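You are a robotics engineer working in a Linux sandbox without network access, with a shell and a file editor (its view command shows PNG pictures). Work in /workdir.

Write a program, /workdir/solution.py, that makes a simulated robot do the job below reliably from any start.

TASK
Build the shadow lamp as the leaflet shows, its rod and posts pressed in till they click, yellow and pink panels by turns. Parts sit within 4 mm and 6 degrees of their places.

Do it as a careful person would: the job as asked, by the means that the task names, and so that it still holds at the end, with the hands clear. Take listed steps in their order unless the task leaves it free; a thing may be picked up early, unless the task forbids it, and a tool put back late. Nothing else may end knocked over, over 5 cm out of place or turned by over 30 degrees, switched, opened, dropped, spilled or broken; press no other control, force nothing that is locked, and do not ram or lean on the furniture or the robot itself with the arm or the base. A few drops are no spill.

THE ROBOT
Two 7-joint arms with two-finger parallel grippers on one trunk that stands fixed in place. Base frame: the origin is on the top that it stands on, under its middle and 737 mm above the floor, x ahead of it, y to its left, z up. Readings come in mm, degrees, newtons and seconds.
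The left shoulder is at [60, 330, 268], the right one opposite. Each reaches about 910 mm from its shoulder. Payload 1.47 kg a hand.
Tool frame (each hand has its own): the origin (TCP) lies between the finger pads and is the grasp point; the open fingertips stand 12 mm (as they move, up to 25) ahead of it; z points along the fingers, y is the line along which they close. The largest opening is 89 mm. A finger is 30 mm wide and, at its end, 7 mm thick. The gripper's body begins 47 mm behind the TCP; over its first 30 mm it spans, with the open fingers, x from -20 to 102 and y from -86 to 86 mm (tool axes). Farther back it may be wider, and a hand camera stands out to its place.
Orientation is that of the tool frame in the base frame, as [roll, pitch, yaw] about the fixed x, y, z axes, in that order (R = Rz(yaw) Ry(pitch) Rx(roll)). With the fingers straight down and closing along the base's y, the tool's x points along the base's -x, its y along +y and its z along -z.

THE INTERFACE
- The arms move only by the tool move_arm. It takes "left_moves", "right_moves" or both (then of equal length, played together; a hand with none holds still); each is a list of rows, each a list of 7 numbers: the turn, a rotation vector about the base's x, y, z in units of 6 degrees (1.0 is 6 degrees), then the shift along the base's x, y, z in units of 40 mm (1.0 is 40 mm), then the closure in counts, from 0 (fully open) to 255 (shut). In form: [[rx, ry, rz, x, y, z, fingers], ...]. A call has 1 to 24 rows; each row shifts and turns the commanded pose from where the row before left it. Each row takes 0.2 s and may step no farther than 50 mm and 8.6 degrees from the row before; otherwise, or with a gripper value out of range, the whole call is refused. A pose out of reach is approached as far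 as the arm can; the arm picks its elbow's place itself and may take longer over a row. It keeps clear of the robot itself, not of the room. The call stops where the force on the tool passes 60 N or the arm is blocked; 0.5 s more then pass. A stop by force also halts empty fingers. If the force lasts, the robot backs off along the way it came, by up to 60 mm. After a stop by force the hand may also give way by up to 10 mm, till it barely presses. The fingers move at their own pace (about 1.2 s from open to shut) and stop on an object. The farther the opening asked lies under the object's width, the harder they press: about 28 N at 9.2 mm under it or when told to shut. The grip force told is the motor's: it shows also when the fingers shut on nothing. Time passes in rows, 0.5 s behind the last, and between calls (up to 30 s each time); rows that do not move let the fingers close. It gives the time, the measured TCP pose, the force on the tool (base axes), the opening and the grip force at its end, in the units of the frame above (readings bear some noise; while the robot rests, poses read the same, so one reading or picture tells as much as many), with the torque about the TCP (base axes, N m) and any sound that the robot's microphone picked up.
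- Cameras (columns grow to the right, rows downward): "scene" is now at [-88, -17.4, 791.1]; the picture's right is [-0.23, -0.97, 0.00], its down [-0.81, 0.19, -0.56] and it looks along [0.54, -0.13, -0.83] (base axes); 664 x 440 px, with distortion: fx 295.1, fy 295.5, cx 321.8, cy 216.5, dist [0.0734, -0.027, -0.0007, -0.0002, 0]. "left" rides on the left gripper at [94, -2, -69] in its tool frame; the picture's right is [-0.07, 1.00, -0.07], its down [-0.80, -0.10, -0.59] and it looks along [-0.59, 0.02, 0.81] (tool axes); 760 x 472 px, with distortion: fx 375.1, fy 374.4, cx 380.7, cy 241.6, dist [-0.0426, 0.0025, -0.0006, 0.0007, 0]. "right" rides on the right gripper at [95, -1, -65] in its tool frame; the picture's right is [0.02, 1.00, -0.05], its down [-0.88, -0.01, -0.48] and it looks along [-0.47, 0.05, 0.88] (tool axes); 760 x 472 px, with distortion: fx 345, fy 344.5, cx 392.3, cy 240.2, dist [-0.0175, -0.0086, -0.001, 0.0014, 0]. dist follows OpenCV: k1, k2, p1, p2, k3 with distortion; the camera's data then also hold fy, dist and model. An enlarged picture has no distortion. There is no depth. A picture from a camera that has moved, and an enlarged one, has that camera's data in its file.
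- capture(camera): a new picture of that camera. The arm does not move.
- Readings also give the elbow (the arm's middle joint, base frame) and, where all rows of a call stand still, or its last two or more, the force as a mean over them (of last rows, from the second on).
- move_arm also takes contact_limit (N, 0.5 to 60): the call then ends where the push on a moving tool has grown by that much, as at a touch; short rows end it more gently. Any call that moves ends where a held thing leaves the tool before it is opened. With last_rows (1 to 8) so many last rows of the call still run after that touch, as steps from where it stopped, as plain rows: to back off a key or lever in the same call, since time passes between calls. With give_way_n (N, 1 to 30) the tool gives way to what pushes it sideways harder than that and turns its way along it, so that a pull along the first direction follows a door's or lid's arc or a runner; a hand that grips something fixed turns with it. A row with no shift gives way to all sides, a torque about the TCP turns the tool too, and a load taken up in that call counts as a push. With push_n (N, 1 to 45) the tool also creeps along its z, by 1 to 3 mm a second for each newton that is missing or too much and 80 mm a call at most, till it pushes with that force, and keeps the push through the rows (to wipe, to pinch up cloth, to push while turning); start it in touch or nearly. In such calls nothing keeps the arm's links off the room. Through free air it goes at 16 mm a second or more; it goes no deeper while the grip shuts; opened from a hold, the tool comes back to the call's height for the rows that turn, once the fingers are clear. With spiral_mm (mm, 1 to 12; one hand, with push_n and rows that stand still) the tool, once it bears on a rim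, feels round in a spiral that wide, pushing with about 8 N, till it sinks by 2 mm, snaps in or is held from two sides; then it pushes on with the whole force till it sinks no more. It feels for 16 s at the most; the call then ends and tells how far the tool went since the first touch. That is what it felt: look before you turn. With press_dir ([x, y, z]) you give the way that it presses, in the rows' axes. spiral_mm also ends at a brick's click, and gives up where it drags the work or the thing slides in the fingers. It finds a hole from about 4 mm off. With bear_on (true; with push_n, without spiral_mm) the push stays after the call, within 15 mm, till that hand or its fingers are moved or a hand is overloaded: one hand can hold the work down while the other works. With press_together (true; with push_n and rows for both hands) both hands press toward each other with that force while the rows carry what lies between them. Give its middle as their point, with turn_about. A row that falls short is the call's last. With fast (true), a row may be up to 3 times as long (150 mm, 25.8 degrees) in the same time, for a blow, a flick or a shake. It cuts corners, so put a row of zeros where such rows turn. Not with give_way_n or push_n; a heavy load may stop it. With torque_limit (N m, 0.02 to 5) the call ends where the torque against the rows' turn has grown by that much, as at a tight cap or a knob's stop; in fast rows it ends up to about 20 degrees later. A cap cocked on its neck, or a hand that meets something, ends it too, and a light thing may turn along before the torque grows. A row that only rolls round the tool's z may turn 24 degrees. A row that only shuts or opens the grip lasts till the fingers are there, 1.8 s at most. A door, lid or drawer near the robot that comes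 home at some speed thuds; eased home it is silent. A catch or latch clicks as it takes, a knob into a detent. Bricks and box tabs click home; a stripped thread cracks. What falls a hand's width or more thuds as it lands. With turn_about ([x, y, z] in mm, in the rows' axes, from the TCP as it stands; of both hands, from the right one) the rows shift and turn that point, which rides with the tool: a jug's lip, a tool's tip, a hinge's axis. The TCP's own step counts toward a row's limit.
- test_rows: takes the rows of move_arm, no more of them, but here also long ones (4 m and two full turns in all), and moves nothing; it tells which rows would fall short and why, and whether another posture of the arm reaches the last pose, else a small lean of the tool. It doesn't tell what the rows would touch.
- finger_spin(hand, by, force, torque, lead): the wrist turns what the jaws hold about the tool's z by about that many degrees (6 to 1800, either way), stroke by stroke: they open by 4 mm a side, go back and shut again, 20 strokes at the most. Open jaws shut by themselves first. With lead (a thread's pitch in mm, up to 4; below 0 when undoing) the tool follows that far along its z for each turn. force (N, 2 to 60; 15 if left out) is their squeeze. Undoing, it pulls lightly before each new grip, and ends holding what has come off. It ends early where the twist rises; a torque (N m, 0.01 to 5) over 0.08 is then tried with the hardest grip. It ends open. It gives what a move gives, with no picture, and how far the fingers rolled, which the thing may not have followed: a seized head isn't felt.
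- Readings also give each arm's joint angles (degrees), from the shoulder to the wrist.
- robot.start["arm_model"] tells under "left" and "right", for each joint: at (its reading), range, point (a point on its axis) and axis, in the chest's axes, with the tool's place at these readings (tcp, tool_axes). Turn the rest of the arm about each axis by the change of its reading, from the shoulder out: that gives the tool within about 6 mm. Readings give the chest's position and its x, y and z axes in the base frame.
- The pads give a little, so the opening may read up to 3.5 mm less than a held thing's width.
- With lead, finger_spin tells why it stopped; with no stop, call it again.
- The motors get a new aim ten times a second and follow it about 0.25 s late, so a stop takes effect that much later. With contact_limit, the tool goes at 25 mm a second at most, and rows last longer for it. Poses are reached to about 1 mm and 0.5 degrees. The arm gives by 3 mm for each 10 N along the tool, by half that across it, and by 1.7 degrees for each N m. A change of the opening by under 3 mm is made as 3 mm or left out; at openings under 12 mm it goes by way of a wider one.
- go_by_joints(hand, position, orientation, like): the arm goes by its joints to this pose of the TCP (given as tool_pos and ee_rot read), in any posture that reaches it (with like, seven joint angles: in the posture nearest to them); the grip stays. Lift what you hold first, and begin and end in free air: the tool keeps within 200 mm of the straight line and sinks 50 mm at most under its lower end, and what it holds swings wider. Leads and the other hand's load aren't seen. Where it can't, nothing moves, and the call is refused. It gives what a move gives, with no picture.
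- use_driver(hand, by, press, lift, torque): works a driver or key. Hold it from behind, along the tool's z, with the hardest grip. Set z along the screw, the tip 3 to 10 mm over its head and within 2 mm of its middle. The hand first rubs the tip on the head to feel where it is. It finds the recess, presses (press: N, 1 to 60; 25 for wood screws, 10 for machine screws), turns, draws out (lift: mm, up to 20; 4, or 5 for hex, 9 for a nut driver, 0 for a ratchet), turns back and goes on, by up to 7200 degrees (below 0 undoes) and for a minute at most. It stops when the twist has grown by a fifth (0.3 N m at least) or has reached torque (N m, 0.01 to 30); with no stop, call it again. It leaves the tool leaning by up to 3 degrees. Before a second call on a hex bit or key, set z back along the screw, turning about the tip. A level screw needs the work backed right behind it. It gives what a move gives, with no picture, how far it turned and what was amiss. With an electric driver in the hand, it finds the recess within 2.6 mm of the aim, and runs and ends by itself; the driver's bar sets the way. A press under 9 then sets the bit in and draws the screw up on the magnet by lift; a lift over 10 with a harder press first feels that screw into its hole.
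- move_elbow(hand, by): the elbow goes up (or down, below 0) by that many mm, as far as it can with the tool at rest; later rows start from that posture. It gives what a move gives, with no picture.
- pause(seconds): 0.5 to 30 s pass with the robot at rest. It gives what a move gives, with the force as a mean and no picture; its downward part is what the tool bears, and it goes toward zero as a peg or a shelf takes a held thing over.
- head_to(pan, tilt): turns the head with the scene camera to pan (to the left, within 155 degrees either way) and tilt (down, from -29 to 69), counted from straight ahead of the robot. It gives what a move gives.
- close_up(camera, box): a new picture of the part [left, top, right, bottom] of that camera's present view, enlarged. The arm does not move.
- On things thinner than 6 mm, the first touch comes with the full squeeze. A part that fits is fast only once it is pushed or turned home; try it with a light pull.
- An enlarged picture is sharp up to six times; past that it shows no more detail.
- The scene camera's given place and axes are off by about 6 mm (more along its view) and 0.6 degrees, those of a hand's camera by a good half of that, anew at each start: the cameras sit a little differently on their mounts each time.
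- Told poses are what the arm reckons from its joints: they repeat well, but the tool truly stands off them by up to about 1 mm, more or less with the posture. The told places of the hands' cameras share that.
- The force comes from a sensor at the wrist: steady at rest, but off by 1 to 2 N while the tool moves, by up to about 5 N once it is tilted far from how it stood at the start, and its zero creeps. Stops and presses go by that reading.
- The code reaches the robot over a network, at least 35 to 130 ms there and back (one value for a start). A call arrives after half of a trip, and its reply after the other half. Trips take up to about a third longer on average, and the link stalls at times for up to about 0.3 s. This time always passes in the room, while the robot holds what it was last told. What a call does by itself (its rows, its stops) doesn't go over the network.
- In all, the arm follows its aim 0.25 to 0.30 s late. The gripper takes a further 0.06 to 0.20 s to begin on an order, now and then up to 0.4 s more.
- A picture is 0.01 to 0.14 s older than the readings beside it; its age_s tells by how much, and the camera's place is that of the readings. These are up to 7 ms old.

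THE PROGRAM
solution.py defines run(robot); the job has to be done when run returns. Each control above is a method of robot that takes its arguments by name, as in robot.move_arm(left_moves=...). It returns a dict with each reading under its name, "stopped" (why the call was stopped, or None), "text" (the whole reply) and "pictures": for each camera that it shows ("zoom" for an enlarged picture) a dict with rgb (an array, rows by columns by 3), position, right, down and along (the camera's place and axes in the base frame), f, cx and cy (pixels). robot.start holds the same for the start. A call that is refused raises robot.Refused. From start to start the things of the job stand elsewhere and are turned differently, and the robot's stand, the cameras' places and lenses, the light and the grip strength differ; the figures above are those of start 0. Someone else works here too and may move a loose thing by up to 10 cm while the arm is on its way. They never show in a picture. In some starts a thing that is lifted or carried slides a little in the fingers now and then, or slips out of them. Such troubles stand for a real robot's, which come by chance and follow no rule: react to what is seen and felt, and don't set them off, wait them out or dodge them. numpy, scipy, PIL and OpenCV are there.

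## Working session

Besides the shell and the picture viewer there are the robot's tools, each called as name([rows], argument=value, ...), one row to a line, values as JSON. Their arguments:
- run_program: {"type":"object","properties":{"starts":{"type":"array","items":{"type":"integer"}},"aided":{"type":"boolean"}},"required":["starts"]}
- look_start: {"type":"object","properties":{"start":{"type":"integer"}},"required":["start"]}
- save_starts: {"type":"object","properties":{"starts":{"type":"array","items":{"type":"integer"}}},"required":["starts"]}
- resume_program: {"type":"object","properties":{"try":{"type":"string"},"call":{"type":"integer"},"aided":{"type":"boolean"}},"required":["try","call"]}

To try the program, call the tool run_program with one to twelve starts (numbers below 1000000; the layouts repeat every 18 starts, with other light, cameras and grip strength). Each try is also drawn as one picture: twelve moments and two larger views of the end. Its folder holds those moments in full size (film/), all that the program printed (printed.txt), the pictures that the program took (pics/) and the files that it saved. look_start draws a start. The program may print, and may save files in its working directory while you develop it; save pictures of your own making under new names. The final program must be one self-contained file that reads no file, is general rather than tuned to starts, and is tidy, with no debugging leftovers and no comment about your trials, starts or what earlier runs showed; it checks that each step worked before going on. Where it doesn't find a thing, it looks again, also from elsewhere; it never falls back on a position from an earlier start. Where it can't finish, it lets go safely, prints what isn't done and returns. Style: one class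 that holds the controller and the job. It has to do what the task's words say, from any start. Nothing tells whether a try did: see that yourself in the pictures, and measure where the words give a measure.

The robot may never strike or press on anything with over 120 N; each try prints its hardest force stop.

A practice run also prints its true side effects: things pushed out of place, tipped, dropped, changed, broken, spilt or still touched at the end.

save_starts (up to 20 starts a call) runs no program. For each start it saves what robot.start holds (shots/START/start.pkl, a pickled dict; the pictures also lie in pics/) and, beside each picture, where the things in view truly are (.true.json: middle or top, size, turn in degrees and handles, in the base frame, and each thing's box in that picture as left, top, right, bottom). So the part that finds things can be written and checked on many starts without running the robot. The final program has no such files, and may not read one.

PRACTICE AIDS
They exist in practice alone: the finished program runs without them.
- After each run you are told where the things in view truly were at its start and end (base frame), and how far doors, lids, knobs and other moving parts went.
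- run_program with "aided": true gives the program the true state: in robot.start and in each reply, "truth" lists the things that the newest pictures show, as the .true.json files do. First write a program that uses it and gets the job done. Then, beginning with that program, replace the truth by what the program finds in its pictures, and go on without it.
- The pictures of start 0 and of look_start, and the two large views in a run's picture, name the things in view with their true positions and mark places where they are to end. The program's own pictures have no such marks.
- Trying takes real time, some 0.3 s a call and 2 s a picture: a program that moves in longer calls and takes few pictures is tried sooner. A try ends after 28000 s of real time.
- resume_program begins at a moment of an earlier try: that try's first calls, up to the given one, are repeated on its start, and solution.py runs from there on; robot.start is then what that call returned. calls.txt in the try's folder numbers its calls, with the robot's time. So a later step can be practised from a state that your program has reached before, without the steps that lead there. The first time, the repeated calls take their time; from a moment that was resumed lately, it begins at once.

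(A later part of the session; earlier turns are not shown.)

```bash
cd /workdir && wc -l src/*.py && cat src/p_job.py
```

```text
  152 src/a_geo.py
  147 src/b_shapes.py
  471 src/c_vision.py
  134 src/d_robot.py
  254 src/m_control.py
  130 src/n_survey.py
  461 src/p_job.py
 1749 total
    # ------------------------------------------------------------ choosing a grip

    def grips(self, part):
        """The ways to hold a part: its pose in the tool frame, and what speaks against each."""
        rule = part.rule
        for tilt, offset in zip(*combinations(rule.tilts, rule.offsets)):
            turn = tool_turn(0, tilt)
            tool = frame(turn, [offset, 0, rule.grip * self.size] - turn @ UP * rule.ahead)
            lowest = apply(tool, [[-15, 0, FINGERTIP], [15, 0, FINGERTIP]])[:, 2].min()
            yield inverse(raised(tool, max(0, rule.floor * self.size - lowest))), 0.2 * abs(tilt) + 0.3 * abs(offset)

    def side_grips(self, part):
        """The same for a part that lies: the fingertips' foremost corners reach just past its axis."""
        by_top, width = HANDLING[part.kind], part.rule.width * self.size
        taker = frame(tool_turn(np.array([0, 180])), UP * (by_top.grip * self.size + by_top.ahead))
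        heights = np.arange(by_top.floor * self.size - 26, 18, -13)
        for side, tilt, height in zip(*combinations((-1, 1), (0, -18, 18, -34, 34), heights)):
            turn = tool_turn(90, 90 * side + tilt)
            corner = [-13 * np.sign(tilt), 0, FINGERTIP - drawn_back(width)]
            tool = frame(turn, [0, 1.5 * side, height] - turn @ corner + UP * turn[2, 0] * corner[0])
            room = hand_gap(taker, by_top.opening, hand_balls(tool, width)).max()
            yield inverse(tool), 1.5 * abs(tilt) + 0.2 * abs(height - heights[1]) + 0.3 * (40 - room) ** 2

    def rate(self, part, pose, held, later=False):
        """Tool poses that hold a part at this pose, all round it, and their cost for each hand."""
        rule = part.rule
        tools = pose @ frame(about_z(np.arange(0, 360, rule.symmetry))) @ inverse(held)
        balls = self.obstacles(part, later)
        balls = balls[(np.linalg.norm(balls[:, :2] - pose[:2, 3], axis=1) < 330)
                      & (balls[:, 2] > tools[:, 2, 3].min() - 60)]
        bottom = hand_bottom(tools, rule.opening)
        floor = min(self.board[2, 3], apply(pose, part.shape.edges[:, :3])[:, 2].min())
        gap = np.minimum(hand_gap(raised(tools, 3.5 * by_its_sides(part)), rule.opening, balls)
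                         + by_its_sides(part), (bottom[:, 8:].min(1) - self.board[2, 3]) / 3)
        cost = (0.25 * (14 - gap).clip(0) ** 2 + 0.1 * (25 - gap).clip(0) + 300 * (2 - gap).clip(0)
                + 60 * (floor - 1 - bottom.min(1)).clip(0) + 40 * by_its_sides(part) * np.abs(tools[:, 2, 1]))
        if len(balls):
            for height in (0, 0.5 * rule.grip):
                sight = ball_chain([92, 0, -66], apply(held, UP * height), 0, 20)[:16]
                cost += 0.2 * (12 - load_gap(tools, sight, balls)).clip(0, 15)
        costs = {}
        for hand, shoulder in self.shoulder.items():
            margin = np.minimum.reduce([reach_margin(shoulder, raised(tools, z)) + z / 8 for z in (0, 160)])
            room = cKDTree(self.leaflet[:, :3]).query(upper_arm(shoulder, tools))[0].min(1)
            costs[hand] = (cost + 0.1 * (40 - margin).clip(0) + 20 * (-margin).clip(0)
                           + 0.02 * np.abs(arm_posture(shoulder, tools).spin) + 0.1 * (ARM_ROOM - room).clip(0) ** 2)
        for hand, tool in self.failures:
            costs[hand] += 25 * np.exp(-(((tools - tool) / [0.6, 0.6, 0.6, 40]) ** 2).sum((1, 2)))
        return tools, costs

    def ends(self, part, seats, held):
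        lift = part.rule.drop
        return [(seat, *self.rate(part, raised(self.base.pose @ seat, lift), held, True)) for seat in seats]

    def plan(self, parts, seats=(), hands=HANDS):
        """Chooses part, hand and grasp so that the hand has most room and reach at both ends."""
        choice, lying = Record(cost=np.inf), by_its_sides(parts[0])
        for held, bias in sorted((self.side_grips if lying else self.grips)(parts[0]), key=lambda grip: grip[1]):
            if bias > choice.cost:
                break
            ends = [] if lying else self.ends(parts[0], seats, held)
            for part in parts:
                picks, first = self.rate(part, part.pose, held)
                for hand in hands:
                    spin = arm_posture(self.shoulder[hand], picks).spin[:, None]
                    onward = [(second[hand] + 0.02 * np.abs(spin - arm_posture(self.shoulder[hand], places).spin)).min(1)
                              for _, places, second in ends]
                    cost = first[hand] + np.min(onward or [0], axis=0) + bias + 2 * (hand != self.busy)
                    if cost.min() < choice.cost:
                        choice = Record(cost=cost.min(), part=part, hand=hand,
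                                        grasp=inverse(part.pose) @ picks[cost.argmin()])
        return choice

    def plan_clearing(self, parts, seats):
        """Chooses how to take away a loose part that keeps the hands from the wanted ones."""
        everything = self.loose
        self.loose = sorted(everything, key=lambda other: -min(
            np.linalg.norm(middle_of(other) - middle_of(part)) for part in parts))
        while (wanted := self.plan(parts, seats)).cost > HOPELESS and self.loose:
            self.loose.pop()
        self.loose, tool = everything, (wanted.part.pose @ wanted.grasp)[None]
        blockers = [other for other in everything if other is not wanted.part
                    and hand_gap(tool, wanted.part.rule.opening, balls_at(other.pose, other.shape.balls)) < 3]
        self.require(wanted.cost < HOPELESS and blockers, 'no hand can get at it')
        return wanted.part, min((self.plan([other]) for other in blockers), key=lambda choice: choice.cost)

    def choose_seat(self, hand, part, seats):
        """Chooses the held part's seat and how far it is turned in it."""
        options, shoulder = [], self.shoulder[hand]
        for seat, tools, costs in self.ends(part, seats, part.held):
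            turning = arm_posture(shoulder, tools).spin - arm_posture(shoulder, self.pose(hand)).spin
            cost = costs[hand] + 0.02 * np.abs(turning)
            options.append((cost.min(), seat, cost.argmin() * part.rule.symmetry))
        _, part.seat, part.turned = min(options, key=lambda option: option[0])

    # ------------------------------------------------------------ picking up

    def settle(self, hand, goal, point=ORIGIN, tolerance=0.35):
        """Moves to a pose, then nudges until the point that rides with the tool is where it should be."""
        self.require(self.move(hand, goal, step=12, rest=1), 'the hand met something')
        for _ in range(4):
            error = apply(goal, point) - apply(self.pose(hand), point)
            if np.linalg.norm(error * [1, 1, 0.3]) < tolerance:
                break
            self.send(hand, [[0, 0, 0, *error], np.zeros(6)])

    def sight_part(self, hand, part):
        """Measures a loose part from close above and, if the other hand has it, from there too."""
        corners = apply(part.pose, part.shape.edges[:, :3])
        views, leeway = [self.look(hand, corners)], [part.rule.lean] * 2 + [1, 2.5, 2.5, 0.5]
        if self.giver:
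            views, leeway = views + [self.look(self.giver, slack=0.7)], [3, 3, 3, 2.5, 2.5, 2.5]
        found = refit(part.shape, part.pose, views, leeway, self.others(part) + self.holders)
        self.require(found.support > 0.4, 'it is not where it was')
        part.pose = found.pose

    def pick(self, choice):
        """Comes down on a part and shuts the fingers on it."""
        self.require(choice.cost < HOPELESS, 'no hand can get at it')
        hand, part, rule = choice.hand, choice.part, choice.part.rule

        def short_by(distance):
            tool = part.pose @ choice.grasp
            return shifted(tool, distance * (-tool[:3, 2] if by_its_sides(part) else part.pose[:3, 2]))

        self.attempt, above = (hand, short_by(0)), short_by(rule.look)
        if rule == HANDLING['panel']:
            beside = above @ frame(place=[[0, -55, 0], [0, 55, 0]])
            above = beside[np.minimum(reach_margin(self.shoulder[hand], beside) + 20,
                                      hand_gap(beside, rule.opening, self.obstacles())).argmax()]
        self.grip(hand, rule.opening)
        self.travel(hand, within_reach(self.shoulder[hand], above))
        self.sight_part(hand, part)
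        self.check_reach(hand, short_by(rule.look - 8), short_by(0))
        self.move(hand, short_by(rule.look - 8))
        self.settle(hand, short_by(rule.clear), UP * 15, 0.7)
        if not by_its_sides(part):
            self.require(self.move(hand, short_by(2), step=5, contact_limit=4), 'the fingers met something')
            self.settle(hand, short_by(0), UP * 15, 0.5)
        elif not self.move(hand, short_by(-6), step=1.6, contact_limit=3):
            self.require(apply(inverse(short_by(3)), self.pose(hand)[:3, 3])[2] > 0, 'the fingers met something')
            room = 0.8 + drawn_back(rule.opening) - drawn_back(rule.width * self.size)
            self.move(hand, raised(self.pose(hand), room), rest=1)
        part.taken, part.tries = self.pose(hand), 0
        self.grip(hand, 0)
        self.require(self.holds(hand, part), 'the fingers missed it')
        part.held = gripped(part, inverse(part.taken) @ part.pose)
        self.load, self.loose = part, [other for other in self.loose if other is not part]

    def holds(self, hand, part):
        return abs(self.width(hand) + 0.5 - part.rule.width * self.size) < 2 + by_its_sides(part)

    def lift(self, hand):
        self.require(self.move(hand, raised(self.pose(hand), 12), step=6), 'it slipped out')

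    def hold_out(self, giver, taker, part):
        """Holds a part out high above the work, its top slanting up toward the other arm."""
        toward = unit(self.shoulder[taker] - self.shoulder[giver])
        x, y, yaw, tilt = combinations((330, 380, 430), (-100, 0, 100), (-90, 90), range(-60, 61, 10))
        tools = frame(tool_turn(yaw, tilt), np.c_[x, y, 0 * x + HIGH])
        merit = (0.1 * np.linalg.norm(tools[:, :2, 3] - self.base.pose[:2, 3], axis=1) - 0.03 * tilt ** 2
                 - 0.2 * angle_between(tools[:, :3, :3] @ part.held[:3, 2], UP + 0.8 * toward) ** 2)
        self.travel(giver, within_reach(self.shoulder[giver], tools[merit.argmax()]))
        pads = self.pose(giver) @ frame(place=UP * 20)
        view = self.look(giver)
        found = best(refit(part.shape, pads @ twist([0, tilt, 0, slide, 0, -20]) @ part.held, [view],
                           [2, 3, 0.5, 3, 0.5, 1], (), pads) for tilt in (0, -6, 6) for slide in (0, -6, 6))
        self.require(found.support > 0.35, 'it has shifted in the fingers')
        part.pose = found.pose

    def hand_over(self, giver, part, seats):
        """Passes a part that is held by its sides to the other hand, which takes it by its top."""
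        taker = HANDS[giver == HANDS[0]]
        self.lift(giver)
        self.hold_out(giver, taker, part)
        self.giver, self.busy, self.load = giver, None, None
        try:
            choice = self.plan([Record(**{**vars(part), 'rule': HANDLING[part.kind]})], seats, [taker])
            self.travel(taker, within_reach(self.shoulder[taker], part.pose @ raised(choice.grasp, 200)))
            self.pick(choice)
        finally:
            self.giver = None
            if not self.load:
                self.grip(taker, 30)
                self.move(taker, shifted(self.pose(taker), 150 * part.pose[:3, 2]))
                self.park(taker)
                self.busy, self.load = giver, part
        self.grip(giver, part.rule.opening)
        self.move(giver, self.pose(giver) @ frame(place=UP * -150))
        self.park(giver)
        self.busy = taker

    def set_down(self, hand, part, away_from):
        """Puts the held part on a free spot of the board, standing or lying as it was picked up."""
        pose, balls, options = part.taken @ part.held, self.obstacles(), []
        if not by_its_sides(part):
            pose = frame(about_z(bearing(pose[:3, 0])))
        sunk = (part.shape.edges[:, :3] @ pose[2, :3]).min()
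        for x, y, yaw in zip(*combinations(range(-300, 301, 40), range(-120, 121, 40), (0, 90))):
            spot = frame(about_z(yaw) @ pose[:3, :3], apply(self.board, [x, y, -sunk]))
            room = load_gap(spot[None], part.shape.balls, balls)[0]
            if room > 8 and (np.abs(apply(inverse(self.board) @ spot, part.shape.edges[:, :3])[:, :2]) < BOARD - 10).all():
                tools, costs = self.rate(part, spot, part.held)
                nearness = np.clip([220, 170] - np.linalg.norm(
                    (spot[:3, 3] - [away_from, self.base.pose[:3, 3]])[:, :2], axis=1), 0, None)
                options.append((costs[hand].min() - room + nearness @ [1, 0.4], tools[costs[hand].argmin()]))
        self.require(options, 'there is no room to put it down')
        tool = min(options, key=lambda option: option[0])[1]
        self.travel(hand, raised(tool, 35))
        self.settle(hand, raised(tool, 28), part.held[:3, 3])
        self.move(hand, raised(tool, -5), step=1, contact_limit=2.5)
        part.pose = tool @ part.held
        self.loose.append(part)
        self.let_go(hand)

    # ------------------------------------------------------------ putting in

    def tool_for(self, part, offset=ORIGIN):
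        """The tool's pose that brings the held part to its seat plus the offset."""
        return self.base.pose @ part.seat @ frame(about_z(part.turned), offset) @ inverse(part.held)

    def height_over_seat(self, hand, part):
        return (self.pose(hand) @ part.held - self.base.pose @ part.seat)[2, 3]

    def fit_lamp(self, views, leeway, part):
        """Fits the base with the rod and posts that are fast in it."""
        fast = [placed(other.shape, other.seat) for other in self.built if other.kind in STICKS]
        others = self.loose + [other for other in self.built if other.kind not in STICKS] + [part]
        return refit(merged(self.base.shape, *fast), self.base.pose, views, leeway, others)

    def views_from_head(self, part):
        """The head's picture of the lamp, brought in line with the lamp's pose; none if the arm hides it."""
        view = self.look('scene', apply(self.base.pose, UP * 100), 125, slack=0.7)
        seen = self.fit_lamp([view], [0.3, 0.3, 0.3, 2, 2, 2], part)
        view.pose = self.base.pose @ inverse(seen.pose) @ view.pose
        return [view] if seen.support > 0.3 and seen.count > 60 else []

    def sight_seat(self, hand, part):
        """Measures the base and, in the same pictures, the part in the fingers, which may have slid."""
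        tool, seat = self.pose(hand), self.base.pose @ part.seat
        part.pose = tool @ part.held
        views = [self.look(hand), self.look(hand, tool[:3, 3], 36),
                 self.look(hand, apply(seat, UP * 20), 45) if part.kind in SLENDER
                 else self.look(hand, self.base.pose[:3, 3], 100)]
        found = self.fit_lamp(views[::2], [0.003, 0.003, 1, 2, 2, 0.3], part)
        self.require(found.support > 0.45, 'the base is not where it was')
        self.set_base(found.pose)
        found = fit_in_hand(part, tool, views + self.views_from_head(part), self.others(None))
        self.require(found.support > 0.35, 'it has shifted in the fingers')
        part.pose, part.held = found.pose, inverse(tool) @ found.pose

    def lower(self, hand, part, aside):
        """Lowers the held part from its seat's rim; if it jams just inside, rocks it to and fro."""
        rule = part.rule
        depth = rule.drop or -1.5
        self.move(hand, self.tool_for(part, aside + UP * depth), step=3, contact_limit=4)
        for way in (1, -1, -1, 1):
            height = self.height_over_seat(hand, part)
            if not rule.home < height < rule.entry * self.size - 0.3:
                break
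            self.send(hand, [[0, 0, 0, 0, 0, -1.5]] + [[0, 0, 0.25 * way, 0, 0, -0.3]] * 6, contact_limit=8)
            self.move(hand, raised(self.pose(hand), depth - self.height_over_seat(hand, part)), step=3,
                      contact_limit=4)

    def insert(self, hand, part):
        """Lowers the held part into its seat; where it meets the rim, looks anew and tries round about."""
        rule = part.rule
        entry = UP * rule.entry * self.size
        hover = entry + [0, -10.5 * (part.kind == 'panel'), 22]
        self.attempt, self.clicked = (hand, self.tool_for(part)), False
        self.lift(hand)
        self.travel(hand, self.tool_for(part, hover))
        for aside in [ORIGIN, ORIGIN] + [polar(1.2, a) for a in (180, 0, 90, 270)]:
            self.sight_seat(hand, part)
            self.check_reach(hand, self.tool_for(part, UP * rule.drop))
            self.move(hand, self.tool_for(part, hover - UP * 6), self.tool_for(part, aside + entry + UP * 16))
            if self.move(hand, self.tool_for(part, aside + entry + UP * 3), step=5, contact_limit=4):
                self.settle(hand, self.tool_for(part, aside + entry + UP * 2.5), part.held[:3, 3])
                self.lower(hand, part, aside)
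            self.require(self.holds(hand, part), 'it slipped out')
            height = self.height_over_seat(hand, part)
            if height < rule.home:
                return
            self.move(hand, raised(self.pose(hand), hover[2] + 4 - height), step=12, rest=1)
            self.move(hand, self.tool_for(part, hover + UP * 4), rest=1)
        self.require(False, 'it does not go in')

    def press(self, hand, limit, depth):
        """Pushes straight down in small steps until the part clicks or the force is reached."""
        start, idle, gone = self.pose(hand), self.force(hand), np.zeros(3)
        for _ in range(30):
            load, moved = self.force(hand) - idle, (self.pose(hand) - start)[:3, 3]
            if self.clicked or load[2] > limit or moved[2] < -depth:
                break
            step = np.append(0.15 * load[:2] - moved[:2], -2.0)
            gone += step
            if not self.send(hand, [[0, 0, 0, *step]]):
                return
        if gone.any():
            self.send(hand, [[0, 0, 0, *-gone / 4]] * 4)

    def press_on_tip(self, hand, part):
        """Presses a rod or post that stands in its socket home with the shut fingertips."""
        tip = apply(part.pose, UP * part.shape.edges[:, 2].max())
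        turn = tool_turn(bearing(self.pose(hand)[:3, 0]))
        goal = frame(turn, tip + UP * (FINGERTIP + 3))
        self.grip(hand, 0)
        self.move(hand, raised(goal, 8))
        self.settle(hand, goal, UP * FINGERTIP, 0.5)
        self.press(hand, 48, 16)
        self.move(hand, raised(goal, 20))

    def place(self, hand, part, seats):
        part.pose = self.pose(hand) @ part.held
        part.seat = self.seat_of(part, seats)
        if part.seat is None:
            self.choose_seat(hand, part, seats)
            self.insert(hand, part)
        if part.kind in STICKS:
            self.press(hand, 6, 3)
        self.let_go(hand)
        part.pose = self.base.pose @ part.seat
        if part.kind == 'panel':
            beside = shifted(self.pose(hand), part.pose[:3, :3] @ [0, -45, 20])
            self.move(hand, *self.leg(hand, self.pose(hand), beside), rest=1)
        views = [self.look(hand, apply(part.pose, part.shape.edges[:, :3])), *self.views_from_head(part)]
        self.require(self.sits(part, views) or self.clicked, 'it does not sit in its place')
        if part.kind in STICKS and not self.clicked:
            self.press_on_tip(hand, part)
            self.require(self.clicked, 'it did not click')
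        self.mark_built(part)

    def seat_of(self, part, seats):
        return next((seat for seat in seats if self.in_seat(part, seat)), None)

    def mark_built(self, part):
        self.loose, self.clicked = [other for other in self.loose if other is not part], False
        self.built.append(part)
        self.set_base(self.base.pose)

    def let_go(self, hand):
        rule, self.load = self.load.rule, None
        self.grip(hand, rule.opening)
        self.move(hand, *self.leg(hand, self.pose(hand), raised(self.pose(hand), rule.leave)))

    # ------------------------------------------------------------ the job

    def survey(self, views=()):
        """Looks over the board, each time from somewhat other places."""
        spots = [0] if self.load or not self.steps_left() else [-230, 230] if views else [-230, 0, 230]
        aside = polar(min(60, 20 * self.surveys), 140 * self.surveys, 70)
        zones = [apply(self.board, aside + [x, 0, 0]) for x in spots]
        zones.sort(key=lambda zone: self.nearer_hand(zone) != self.busy)
        self.surveys += 1
        self.find_parts(list(views) + [view for zone in zones for view in self.views_of(zone)])

    def steps(self):
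        """The leaflet's steps: the name of the part and its seats, in the base's frame."""
        def seats(height, radius=0.0, angles=(-90,)):
            return [frame(about_z(a + 90), self.size * polar(radius, a, height)) for a in angles]
        return [('rod', seats(11.8)), ('ring', seats(23.3)), ('drum', seats(61)),
                ('post', seats(11.8, 75, range(0, 360, 60))),
                ('yellow panel', seats(11.8, 64.95, range(30, 360, 120))),
                ('pink panel', seats(11.8, 64.95, range(90, 360, 120))), ('roof', seats(155.8))]

    def vacant(self, seats):
        return [seat for seat in seats if not any(np.allclose(seat, part.seat) for part in self.built)]

    def steps_left(self):
        return [(name, self.vacant(seats)) for name, seats in self.steps() if self.vacant(seats)]

    def build_one(self, name, seats):
        if self.load:
            self.load.tries += 1
            if self.load.name != name or self.load.tries > 2:
                return self.set_down(self.busy, self.load, self.base.pose[:3, 3])
        else:
            parts = [part for part in self.loose if part.name == name]
            self.require(parts, 'it was not found')
            for part in parts:
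                part.seat = self.seat_of(part, seats)
                if part.seat is not None and part.kind not in STICKS:
                    return self.mark_built(part)
            parts = ([part for part in parts if part.seat is not None]
                     or [part for part in parts if not is_lying(part)] or parts)
            choice = self.plan(parts, seats)
            if choice.cost > HOPELESS:
                wanted, choice = self.plan_clearing(parts, seats)
                self.pick(choice)
                self.lift(choice.hand)
                return self.set_down(choice.hand, choice.part, middle_of(wanted))
            self.pick(choice)
        if by_its_sides(self.load):
            self.hand_over(self.busy, self.load, seats)
        self.place(self.busy, self.load, seats)

    def recover(self):
        """After a mishap: frees the hand, unless it still has its part, and looks over the board again."""
        hand = self.busy or HANDS[0]
        self.send(hand, np.zeros((3, 6)))
        self.feet = []
        if self.load and not self.holds(hand, self.load):
            self.feet, self.load = [(self.pose(hand) @ self.load.held)[:3, 3]], None
        if not self.load and self.closure[hand] == 255:
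            self.grip(hand, self.width(hand) + 14)
        self.survey()

    def assemble(self):
        """Takes the steps in their order, recovering from mishaps, and checks the whole lamp at the end."""
        effort, in_doubt, trouble = np.zeros(17), False, 'it does not stay in its place'
        while in_doubt or self.steps_left():
            done, self.attempt = len(self.built), None
            effort[done] += 1 if in_doubt else 0.25
            self.require(effort[done] < 10, trouble)
            try:
                if in_doubt:
                    self.recover()
                    in_doubt = False
                else:
                    self.build_one(*self.steps_left()[0])
                    in_doubt = not self.steps_left()
            except (RuntimeError, ValueError, self.robot.Refused) as error:
                trouble = str(error)
                in_doubt |= trouble != OUT_OF_REACH
                self.failures += [self.attempt] if self.attempt else []

    def get_bearings(self):
        """Parks the arms and finds the work; where it is not found, the head turns and looks again."""
        for pan in (0, 25, -25, None):
            for hand in HANDS:
                self.park(hand)
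            try:
                return self.survey(self.find_workplace())
            except RuntimeError as error:
                self.require(pan is not None, str(error))
                self.reply = self.robot.head_to(pan=pan, tilt=55)

    def give_up(self, trouble):
        """Tells what is left to do, and puts down what is in the hand."""
        left = [f'{len(seats)} x {name}' for name, seats in self.steps_left()] if self.base else ['all']
        print(f'Not done: {", ".join(left)} ({trouble}).')
        for _ in range(3):
            if self.load:
                try:
                    self.set_down(self.busy, self.load, self.base.pose[:3, 3])
                except RuntimeError as error:
                    print(f'The {self.load.name} could not be put down ({error}).')

    def run(self):
        try:
            self.get_bearings()
            self.assemble()
            print('The lamp is built.')
        except Exception as error:
            self.give_up(error)
        if self.busy:
            self.park(self.busy)


def run(robot):
    LampBuilder(robot).run()
```

```bash
cd /workdir && cat src/m_control.py src/n_survey.py
```

```text
# ---------------------------------------------------------------- the controller and the job

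HIGH = 350
ARM_ROOM = 105
HOPELESS = 400
OUT_OF_REACH = 'the arm does not reach there'

# How each kind is handled. It is gripped at the height `grip`, `ahead` of the TCP, where it is `width`
# thick, with the fingertips above `floor`. The hand measures it from `look` above that grip, clears its
# top at `clear` and draws off by `leave`. It meets its seat's rim at `entry` above the seat, is in under
# `home`, and is let go at `drop`.
HANDLING = dict(
    rod=Record(grip=107, ahead=13, floor=90, width=5.7, opening=15, look=45, clear=28, leave=45, lean=1.0,
               entry=11.4, home=5, drop=0, symmetry=15, tilts=range(-30, 31, 10), offsets=(0, -6, 6)),
    ring=Record(grip=9, ahead=18, floor=2.5, width=39.5, opening=52, look=70, clear=24, leave=95, lean=1.5,
                entry=108.6, home=60, drop=36, symmetry=15, tilts=range(-40, 41, 10), offsets=(0,)),
    drum=Record(grip=77, ahead=17, floor=70.5, width=17.3, opening=30, look=70, clear=20, leave=60, lean=0.1,
                entry=14, home=9.5, drop=0, symmetry=15, tilts=range(-20, 21, 10), offsets=(0,)),
    post=Record(grip=131, ahead=10, floor=110, width=9.6, opening=19, look=62, clear=45, leave=62, lean=0.3,
                entry=11.4, home=5, drop=0, symmetry=15, tilts=range(-30, 31, 10), offsets=(0, -6, 6)),
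    panel=Record(grip=122, ahead=12, floor=104, width=4, opening=15, look=54, clear=36, leave=66, lean=0.1,
                 entry=13.3, home=4, drop=0, symmetry=180, tilts=range(-35, 36, 5), offsets=(0, -8, 8)),
    roof=Record(grip=41, ahead=15, floor=31, width=21.2, opening=34, look=90, clear=28, leave=80, lean=0.1,
                entry=13.5, home=3, drop=0, symmetry=60, tilts=range(-20, 21, 10), offsets=(0,)))

# What has fallen over is lifted by its sides and then passed to the other hand.
LIFTING = {kind: Record(grip=60, width=width, opening=width + 9, look=90, clear=28, leave=90, lean=1.0,
                        symmetry=HANDLING[kind].symmetry)
           for kind, width in dict(rod=5.7, post=9.6, panel=53.6).items()}


def by_its_sides(part):
    return part.rule == LIFTING.get(part.kind)


def gripped(part, pose):
    """A part's pose in the tool frame once the closing pads have centred and squared it."""
    pivot = apply(pose, UP * apply(inverse(pose), UP * 15)[2])
    if part.kind == 'panel' and not by_its_sides(part):
        turn = rotation(swing(pose[:3, 1], pose[:3, 1] * [0, 1, 0]))
    else:
        turn = rotation(swing(pose[:3, 2], pose[:3, 2] * [1, 0, 1]))
    return frame(turn, pivot * [1, 0, 1]) @ shifted(pose, -pivot)


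class LampBuilder:
    def __init__(self, robot):
        self.robot, self.reply = robot, robot.start
        chest = np.array(robot.start['chest position'])
        self.shoulder = {hand: chest + robot.start['arm_model'][hand]['point'][0] for hand in HANDS}
        self.closure = {hand: 0 for hand in HANDS}
        self.camera = {name: make_view(robot.start['pictures'][name]) for name in HANDS + ('scene',)}
        self.correction = {name: np.eye(4) for name in self.camera}
        for hand in HANDS:
            self.camera[hand].pose = inverse(self.pose(hand)) @ self.camera[hand].pose
        self.fixtures = np.vstack([ball_chain(ORIGIN, UP * 800, 65, 30), *map(column, self.shoulder.values())])
        self.leaflet = np.zeros((0, 4))
        self.loose, self.built, self.holders, self.failures, self.feet = [], [], [], [], []
        self.base = self.board = self.shapes = self.size = self.busy = self.giver = self.load = self.attempt = None
        self.clicked, self.surveys = False, 0

    # ------------------------------------------------------------ moving

    def pose(self, hand):
        turn = Rotation.from_euler('xyz', self.reply[hand + '_ee_rot'], degrees=True)
        return frame(turn.as_matrix(), self.reply[hand + '_tool_pos'])

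    def force(self, hand):
        return np.array(self.reply[hand + '_force'])

    def width(self, hand):
        return self.reply[hand + '_grip_width']

    def require(self, condition, trouble):
        if not condition:
            raise RuntimeError(trouble)

    def rows(self, hand, steps):
        return [[*map(float, np.divide(step, [6, 6, 6, 40, 40, 40])), self.closure[hand]] for step in steps]

    def send(self, hand, steps, **limits):
        """Plays steps (turn in degrees, shift in mm); False if something stopped them."""
        rows = self.rows(hand, steps)
        for i in range(0, len(rows), 24):
            self.reply = self.robot.move_arm(**{hand + '_moves': rows[i:i + 24]}, **limits)
            self.clicked |= any(sound in str(self.reply.get('heard')) for sound in ('snap', 'click'))
            if self.reply['stopped']:
                return False
        return True

    def move(self, hand, *goals, step=46, rest=0, **limits):
        path = [self.pose(hand)]
        for goal in goals:
            path += list(sweep(self.shoulder[hand], path[-1], goal, step))
        return self.send(hand, steps_along(path + path[-1:] * rest), **limits)

    def check_reach(self, hand, *goals):
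        path = [self.pose(hand)]
        for goal in goals:
            path += list(sweep(self.shoulder[hand], path[-1], goal, 25))
        reply = self.robot.test_rows(**{hand + '_moves': self.rows(hand, steps_along(path))})
        self.require('fall short' not in reply['text'], OUT_OF_REACH)

    def grip(self, hand, opening):
        self.closure[hand] = int(np.clip(round((89.6 - opening) / 0.351), 0, 255))
        self.send(hand, np.zeros((2, 6)))

    def is_at(self, hand, goal, tolerance=4):
        error = inverse(goal) @ self.pose(hand)
        return max(np.linalg.norm(error[:3, 3]), 2 * np.linalg.norm(turn_vector(error[:3, :3]))) < tolerance

    def swing_to(self, hand, goal, swivel=0):
        """Goes by the joints to a pose high above the work, ending with the elbow up."""
        arm, side = arm_posture(self.shoulder[hand], goal), 1 if hand == 'right' else -1
        lean = np.interp(arm.stretch, [250, 640], [-60, 30])
        like = [side * arm.bearing + swivel, lean, -0.7 * swivel, 90 - lean, -0.5 * swivel, arm.bend + 15, -side * arm.spin]
        angles = Rotation.from_matrix(goal[:3, :3]).as_euler('xyz', degrees=True)
        try:
            self.reply = self.robot.go_by_joints(hand=hand, position=goal[:3, 3].tolist(),
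                                                 orientation=angles.tolist(), like=list(map(float, like)))
        except self.robot.Refused:
            self.move(hand, *self.leg(hand, self.pose(hand), goal))

    def leg(self, hand, start, goal):
        return within_reach(self.shoulder[hand], sweep(self.shoulder[hand], start, goal, 36))

    def obstacles(self, skip=None, later=False):
        """Balls that cover what is in the way; a hand that passes a part on is gone later."""
        things = [p for p in self.loose + self.built + self.holders + [self.base] if p and p is not skip]
        hands = [hand_balls(self.pose(self.giver), self.width(self.giver))] if self.giver and not later else []
        return np.vstack([self.fixtures, self.leaflet, *hands] + [balls_at(p.pose, p.shape.balls) for p in things])

    def route(self, hand, goal):
        """Poses that lead up, across at the lowest clear height, and down to the goal."""
        start, balls = self.pose(hand), self.obstacles()
        load = self.load and balls_at(self.load.held, self.load.shape.balls)
        for height in np.arange(min(HIGH, max(start[2, 3], goal[2, 3])), HIGH + 70, 15):
            a, b = at_least(start, height), at_least(goal, height)
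            across = within_reach(self.shoulder[hand], [a, *sweep(self.shoulder[hand], a, b, 12)])
            if ((load is None or load_gap(across, load, balls).min() > 22)
                    and hand_gap(across, self.width(hand), balls).min() > 14):
                break
        legs = [self.leg(hand, p, q) for p, q in ((start, a), (a, b), (b, goal)) if not np.allclose(p, q)]
        return [pose for leg in legs for pose in (*leg, leg[-1], leg[-1])][:-2] + [goal]

    def travel(self, hand, goal):
        if self.busy not in (None, hand):
            self.park(self.busy)
        self.busy, start = hand, self.pose(hand)
        spin = np.ptp(arm_posture(self.shoulder[hand], np.array([start, goal])).spin)
        if (spin > 50 and not self.load) or abs(self.reply[hand + '_joint angles'][2]) > (45 if self.load else 35):
            height = HIGH + 80 * bool(self.load)
            self.move(hand, *self.leg(hand, start, at_least(start, height)))
            self.swing_to(hand, within_reach(self.shoulder[hand], at_least(goal, height)))
        self.require(self.move(hand, *self.route(hand, goal), rest=1), 'the arm was stopped on its way')
        if not self.is_at(hand, goal):
            self.move(hand, goal, rest=1)
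        self.require(self.is_at(hand, goal), OUT_OF_REACH)

    def park(self, hand):
        outward = 25 if hand == 'left' else -25
        self.move(hand, *self.leg(hand, self.pose(hand), at_least(self.pose(hand), HIGH + 20)))
        self.swing_to(hand, frame(tool_turn(outward), self.shoulder[hand] * [1, 1, 0] + polar(270, outward, 400)), 55)
        self.busy = None

    # ------------------------------------------------------------ looking

    def look(self, name, points=None, margin=12, slack=1e-4):
        """A picture from a camera, enlarged to what surrounds the points if there are any."""
        camera, hand = self.camera[name], name if name in HANDS else self.busy or HANDS[0]
        tool = self.pose(hand)
        if points is None:
            picture = self.robot.capture(camera=name)['pictures'][name]
        else:
            around = (np.reshape(points, (-1, 1, 3)) + margin * np.vstack([np.eye(3), -np.eye(3)])).reshape(-1, 3)
            size = np.array(camera.image.shape[1::-1])
            pixels = project(camera, apply(inverse(tool), around) if name == hand else around).clip(0, size)
            half = size / 2 * np.clip((np.ptp(pixels, axis=0) / size).max(), 0.18, 0.9)
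            middle = np.clip((pixels.min(0) + pixels.max(0)) / 2, half, size - half)
            box = [int(v) for v in (*(middle - half), *(middle + half))]
            picture = self.robot.close_up(camera=name, box=box)['pictures']['zoom']
        solids = hand_solids(tool, self.width(hand), 8 if name == hand else None)
        return make_view(picture, self.correction[name], solids, slack)

    def go_and_see(self, hand, target, earlier, distance=400):
        """Takes a picture of the target from another side than the earlier views did."""
        eye, shoulder = self.camera[hand].pose[:3, 3], self.shoulder[hand]
        turns = tool_turn(*combinations(range(0, 360, 15), range(-15, 50, 10)))
        poses = frame(turns, target - turns @ (eye + distance * unit(np.array([-0.35, 0, 1]))))
        poses = poses[(reach_margin(shoulder, poses) > 15) & (poses[:, 2, 3] > (360 if self.load else 315))]
        self.require(len(poses), 'there is no place to look from')
        sights = apply(poses, eye) - target
        novelty = np.min([angle_between(sights, view.pose[:3, 3] - target) for view in earlier]
                         + [np.full(len(poses), 40)], axis=0)
        merit = (novelty - 0.6 * np.abs(angle_between(sights, UP) - 22)
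                 - 0.03 * np.abs(arm_posture(shoulder, poses).spin) + hand_gap(poses, 89, self.fixtures))
        self.travel(hand, poses[merit.argmax()])
        return self.look(hand, slack=0.5)

    def nearer_hand(self, target):
        if self.load:
            return self.busy
        return min(HANDS, key=lambda hand: abs(np.linalg.norm((target - self.shoulder[hand])[:2]) - 440))

    def correct_camera(self, name, by, views):
        self.correction[name] = self.correction[name] @ by
        for view in views + [self.camera[name]]:
            view.pose = view.pose @ by

    def calibrate(self, hand, target):
        """Finds how the camera truly sits, by its own fingers and by the base seen from four sides."""
        camera, views, close = self.camera[hand], [], []
        for _ in range(4):
            views.append(self.go_and_see(hand, target + UP * 30, views))
            close.append(self.look(hand, target + UP * 20, 130, 0.5))
        fingers = best(fit(fingers_shape(self.width(hand)), frame(place=guess),
                           [Record(**{**vars(view), 'pose': camera.pose, 'solids': camera.solids, 'slack': 1e-4}) for view in views],
                           [0.2, 0.2, 0.2, 5, 5, 6], COARSE_TO_FINE[2:] + [0.25], anchor=camera.pose)
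                       for guess in (ORIGIN, [4, 0, 4], [-4, 0, -4], [0, 5, 0], [0, -5, 0]))
        self.require(fingers.support > 0.5, 'the camera does not see its fingers')
        self.correct_camera(hand, inverse(fingers.pose @ camera.pose) @ camera.pose, views + close)
        base = best(fit(SHAPES['base'], frame(about_z(15 * i), target), [view], [0.01, 0.01, 10, 15, 15, 15],
                        [12] + COARSE_TO_FINE[:7]) for view in close[:2] for i in range(4))
        base = fit(SHAPES['base'], base.pose, close, [0.003, 0.003, 5, 15, 15, 15, 4], COARSE_TO_FINE,
                   pivot=apply(inverse(camera.pose), UP * 8))
        self.require(base.support > 0.55, 'the base was not found')
        self.correct_camera(hand, base.seat, views)
        return base, views

    def find_workplace(self):
        """Finds the board, the base and the kit's size; gives the views that were taken for it."""
        self.camera['scene'] = self.look('scene')
        middle, self.board = find_board(self.camera['scene'])
        overview = self.look('scene', middle + UP * 20, 120)
        nearer = self.nearer_hand(middle)
        bases, views = zip(*[self.calibrate(hand, middle) for hand in sorted(HANDS, key=nearer.__eq__)])
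        first, second = (base.pose[:2, 3] for base in bases)
        self.require(np.linalg.norm(first - second) < 6 and np.linalg.norm(first - middle[:2]) < 35,
                     'the base is not where it was')
        self.size = np.mean([base.size for base in bases])
        self.shapes = {kind: scaled(shape, self.size) for kind, shape in SHAPES.items()}
        self.base = Record(kind='base', shape=self.shapes['base'], pose=bases[-1].pose)
        self.board = shifted(self.board, np.mean([base.pose[:3, 3] for base in bases], axis=0) - middle)
        seen = best(fit(self.base.shape, shifted(self.base.pose, middle - self.base.pose[:3, 3] + polar(8, a)),
                        [overview], [0.3, 0.3, 0.5, 12, 12, 12], COARSE_TO_FINE) for a in range(0, 360, 60))
        self.correct_camera('scene', inverse(seen.pose @ inverse(self.base.pose) @ overview.pose) @ overview.pose, [])
        return views[0] + views[1]

    def views_of(self, target, count=4):
        views = []
        for _ in range(count):
            views.append(self.go_and_see(self.nearer_hand(target), target, views))
        return views

    def find_parts(self, views):
        """Finds the base in the views and, unless a part is in the hand, all that is not in its seat."""
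        x, y = np.meshgrid(np.arange(-430, 430, CELL), np.arange(-240, 240, CELL))
        grid = apply(self.board, np.dstack([x, y, 0 * x]))
        colours = top_view(views, grid + UP * 10)
        if not len(self.leaflet):
            self.find_leaflet(colours)

        def standing(kind):
            return standing_guesses(kind, self.shapes[kind], self.size, views, self.board, grid)

        for base in itertools.islice(self.candidates('base', standing('base'), views), 1):
            self.set_base(base.pose)
        if self.load:
            return
        self.feet += [part.pose[:3, 3] for part in self.loose]
        self.loose, self.holders = [], []
        self.built = [part for part in self.built if part.kind in STICKS + ('ring',)
                      or self.sits(part, views) or self.sits(part, self.close_views(part))]
        for kind in filter(self.missing, KIT):
            guesses = standing(kind)
            if kind == 'ring':
                guesses = leaning_guesses(guesses + white_spots(colours, self.board, grid))
            for part in itertools.islice(self.candidates(kind, guesses, views, kind == 'ring'), self.missing(kind)):
                self.add(part, views)
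        for kind in filter(self.missing, reversed(HANDLING)):
            guesses = [self.base.pose @ seat for name, seats in self.steps() if name.endswith(kind)
                       for seat in self.vacant(seats)]
            if kind in SLENDER:
                known = np.vstack([self.obstacles(), self.leaflet[self.leaflet[:, 2] > 50] + [0, 0, 0, 30]])
                guesses += fallen_guesses(kind, self.shapes[kind], straight_edges(views, self.board, known), views)
            else:
                guesses += leaning_guesses([raised(pose, z) for pose in standing(kind) for z in (0, 20)])
            for part in itertools.islice(self.candidates(kind, guesses, views, True), self.missing(kind) + 2):
                if self.missing(kind):
                    self.inspect(part)

    def missing(self, kind):
        return KIT[kind][0] - sum(part.kind == kind for part in self.loose + self.built + self.holders + [self.base])

    def candidates(self, kind, guesses, views, may_lean=False):
        """Yields the parts that the views show at the guesses, the clearest first."""
        shape, parts = self.shapes[kind], []
        leeway, reaches = ([5, 5, 6, 4, 4, 4], [4, 3, 2]) if may_lean else ([0.1, 0.1, 3, 2, 2, 0.3], [2])
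        for pose in guesses:
            part = Record(kind=kind, name=kind, shape=shape, pose=pose)
            if may_lean or self.is_free(part):
                found = fit(shape, pose, nearest_views(views, middle_of(part), 9), leeway, reaches + [1.2, 0.6],
                            self.others(part) if may_lean else (), anchor=frame(pose[:3, :3], middle_of(part)))
                part.pose, part.support = found.pose, found.support
                parts.append(part)
        parts.sort(key=lambda part: -part.support)
        parts = [parts[i] for i in distinct(np.array([part.pose.ravel() for part in parts]), 2, len(parts))]
        while parts := [part for part in parts if self.is_free(part)]:
            for part in parts:
                part.support = own_support(part, views, self.others(part))
            parts.sort(key=lambda part: part.support)
            if parts[-1].support < (0.3 if may_lean else KIT[kind][1]):
                return
            yield parts.pop()

    def add(self, part, views):
        if part.kind == 'panel':
            part.name = 'pink panel' if pinkness(part, views, self.others(part)) > 0.7 else 'yellow panel'
        part.rule = (LIFTING if is_lying(part) else HANDLING).get(part.kind)
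        (self.loose if part.rule else self.holders).append(part)

    def close_views(self, part):
        hand, views = self.nearer_hand(middle_of(part)), []
        for _ in range(3):
            self.go_and_see(hand, middle_of(part), views)
            views.append(self.look(hand, apply(part.pose, part.shape.edges[:, :3]), 25, 0.5))
        return views

    def inspect(self, part):
        """Looks closely at what seems to be a stray part: whether it is one, and which end is its foot."""
        middle, views = middle_of(part), self.close_views(part)
        others = self.others(part) + self.holders + [self.base]
        poses = [part.pose] + [end_for_end(part)] * (part.kind in STICKS)
        fits = [refit(part.shape, pose @ frame(place=UP * z), views, [3, 3, 5, 3, 3, 4], others,
                      frame(pose[:3, :3], middle)) for pose in poses for z in (0, -5, 5, -13, 13)]
        found = best(fits)
        part.pose = found.pose
        if part.kind == 'panel':
            turned = end_for_end(part)
            vacated = [foot for foot in self.feet
                       if all(np.linalg.norm(foot - other.pose[:3, 3]) > 8 for other in self.loose)]
            part.pose = min(part.pose, turned, key=lambda pose: 150 * pose[2, 2] * -abs(pose[2, 2]) + min(
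                [np.linalg.norm((foot - pose[:3, 3])[:2]) for foot in vacated], default=0))
        if found.support > 0.5:
            self.add(part, views)

    def in_seat(self, part, seat):
        offset = inverse(self.base.pose @ seat) @ part.pose
        turned = wrap(bearing(offset[:3, 0]), HANDLING[part.kind].symmetry)
        return (np.abs(offset[:3, 3]).max() < (6 if part.kind in STICKS else 4.5) and abs(turned) < 8
                and angle_between(offset[:3, 2], UP) < 6)

    def sits(self, part, views):
        """Whether the views show a part in its seat, as far as they show that place at all."""
        seat, others = self.base.pose @ part.seat, self.others(part) + [self.base]
        views = nearest_views(views, seat[:3, 3], 6)
        fits = [refit(part.shape, raised(seat, z), views, [2, 2, 1, 0.5, 0.5, 2], others) for z in (0, 10)]
        found = likeliest(part.shape, fits, views, others)
        part.pose = found.pose
        return found.count < 40 or (found.support > 0.35 and self.in_seat(part, part.seat))

    def find_leaflet(self, colours):
        """The leaflet leans away from that long side of the board beyond which there is print."""
        ink = np.abs(np.diff(cv2.blur(colours, (5, 5))[:, 150:-150], axis=1))
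        side = 1 if ink[-30:].mean() > ink[:30].mean() else -1
        x, z = combinations(range(-300, 301, 20), range(0, 261, 20))
        y = side * (BOARD[1] + 5 + 0.5 * z)
        self.leaflet = balls_at(self.board, np.c_[x, y, z, np.full(len(x), 18)])

    def is_free(self, part):
        """Whether a supposed part stands clear of those that are already found."""
        known = self.others(part) if part.kind in HANDLING else self.holders + [self.base]
        return part.kind == 'base' or not any(overlap(part, other) for other in known)

    def others(self, part):
        return [other for other in self.loose + self.built if other is not part]

    def set_base(self, pose):
        """Takes a new pose of the base, with its corners counted as before; what is built goes along."""
        turned = bearing(pose[:3, 0]) - bearing(self.base.pose[:3, 0])
        self.base.pose = pose @ frame(about_z(wrap(turned, 60) - turned))
        for part in self.built:
            part.pose = self.base.pose @ part.seat
```

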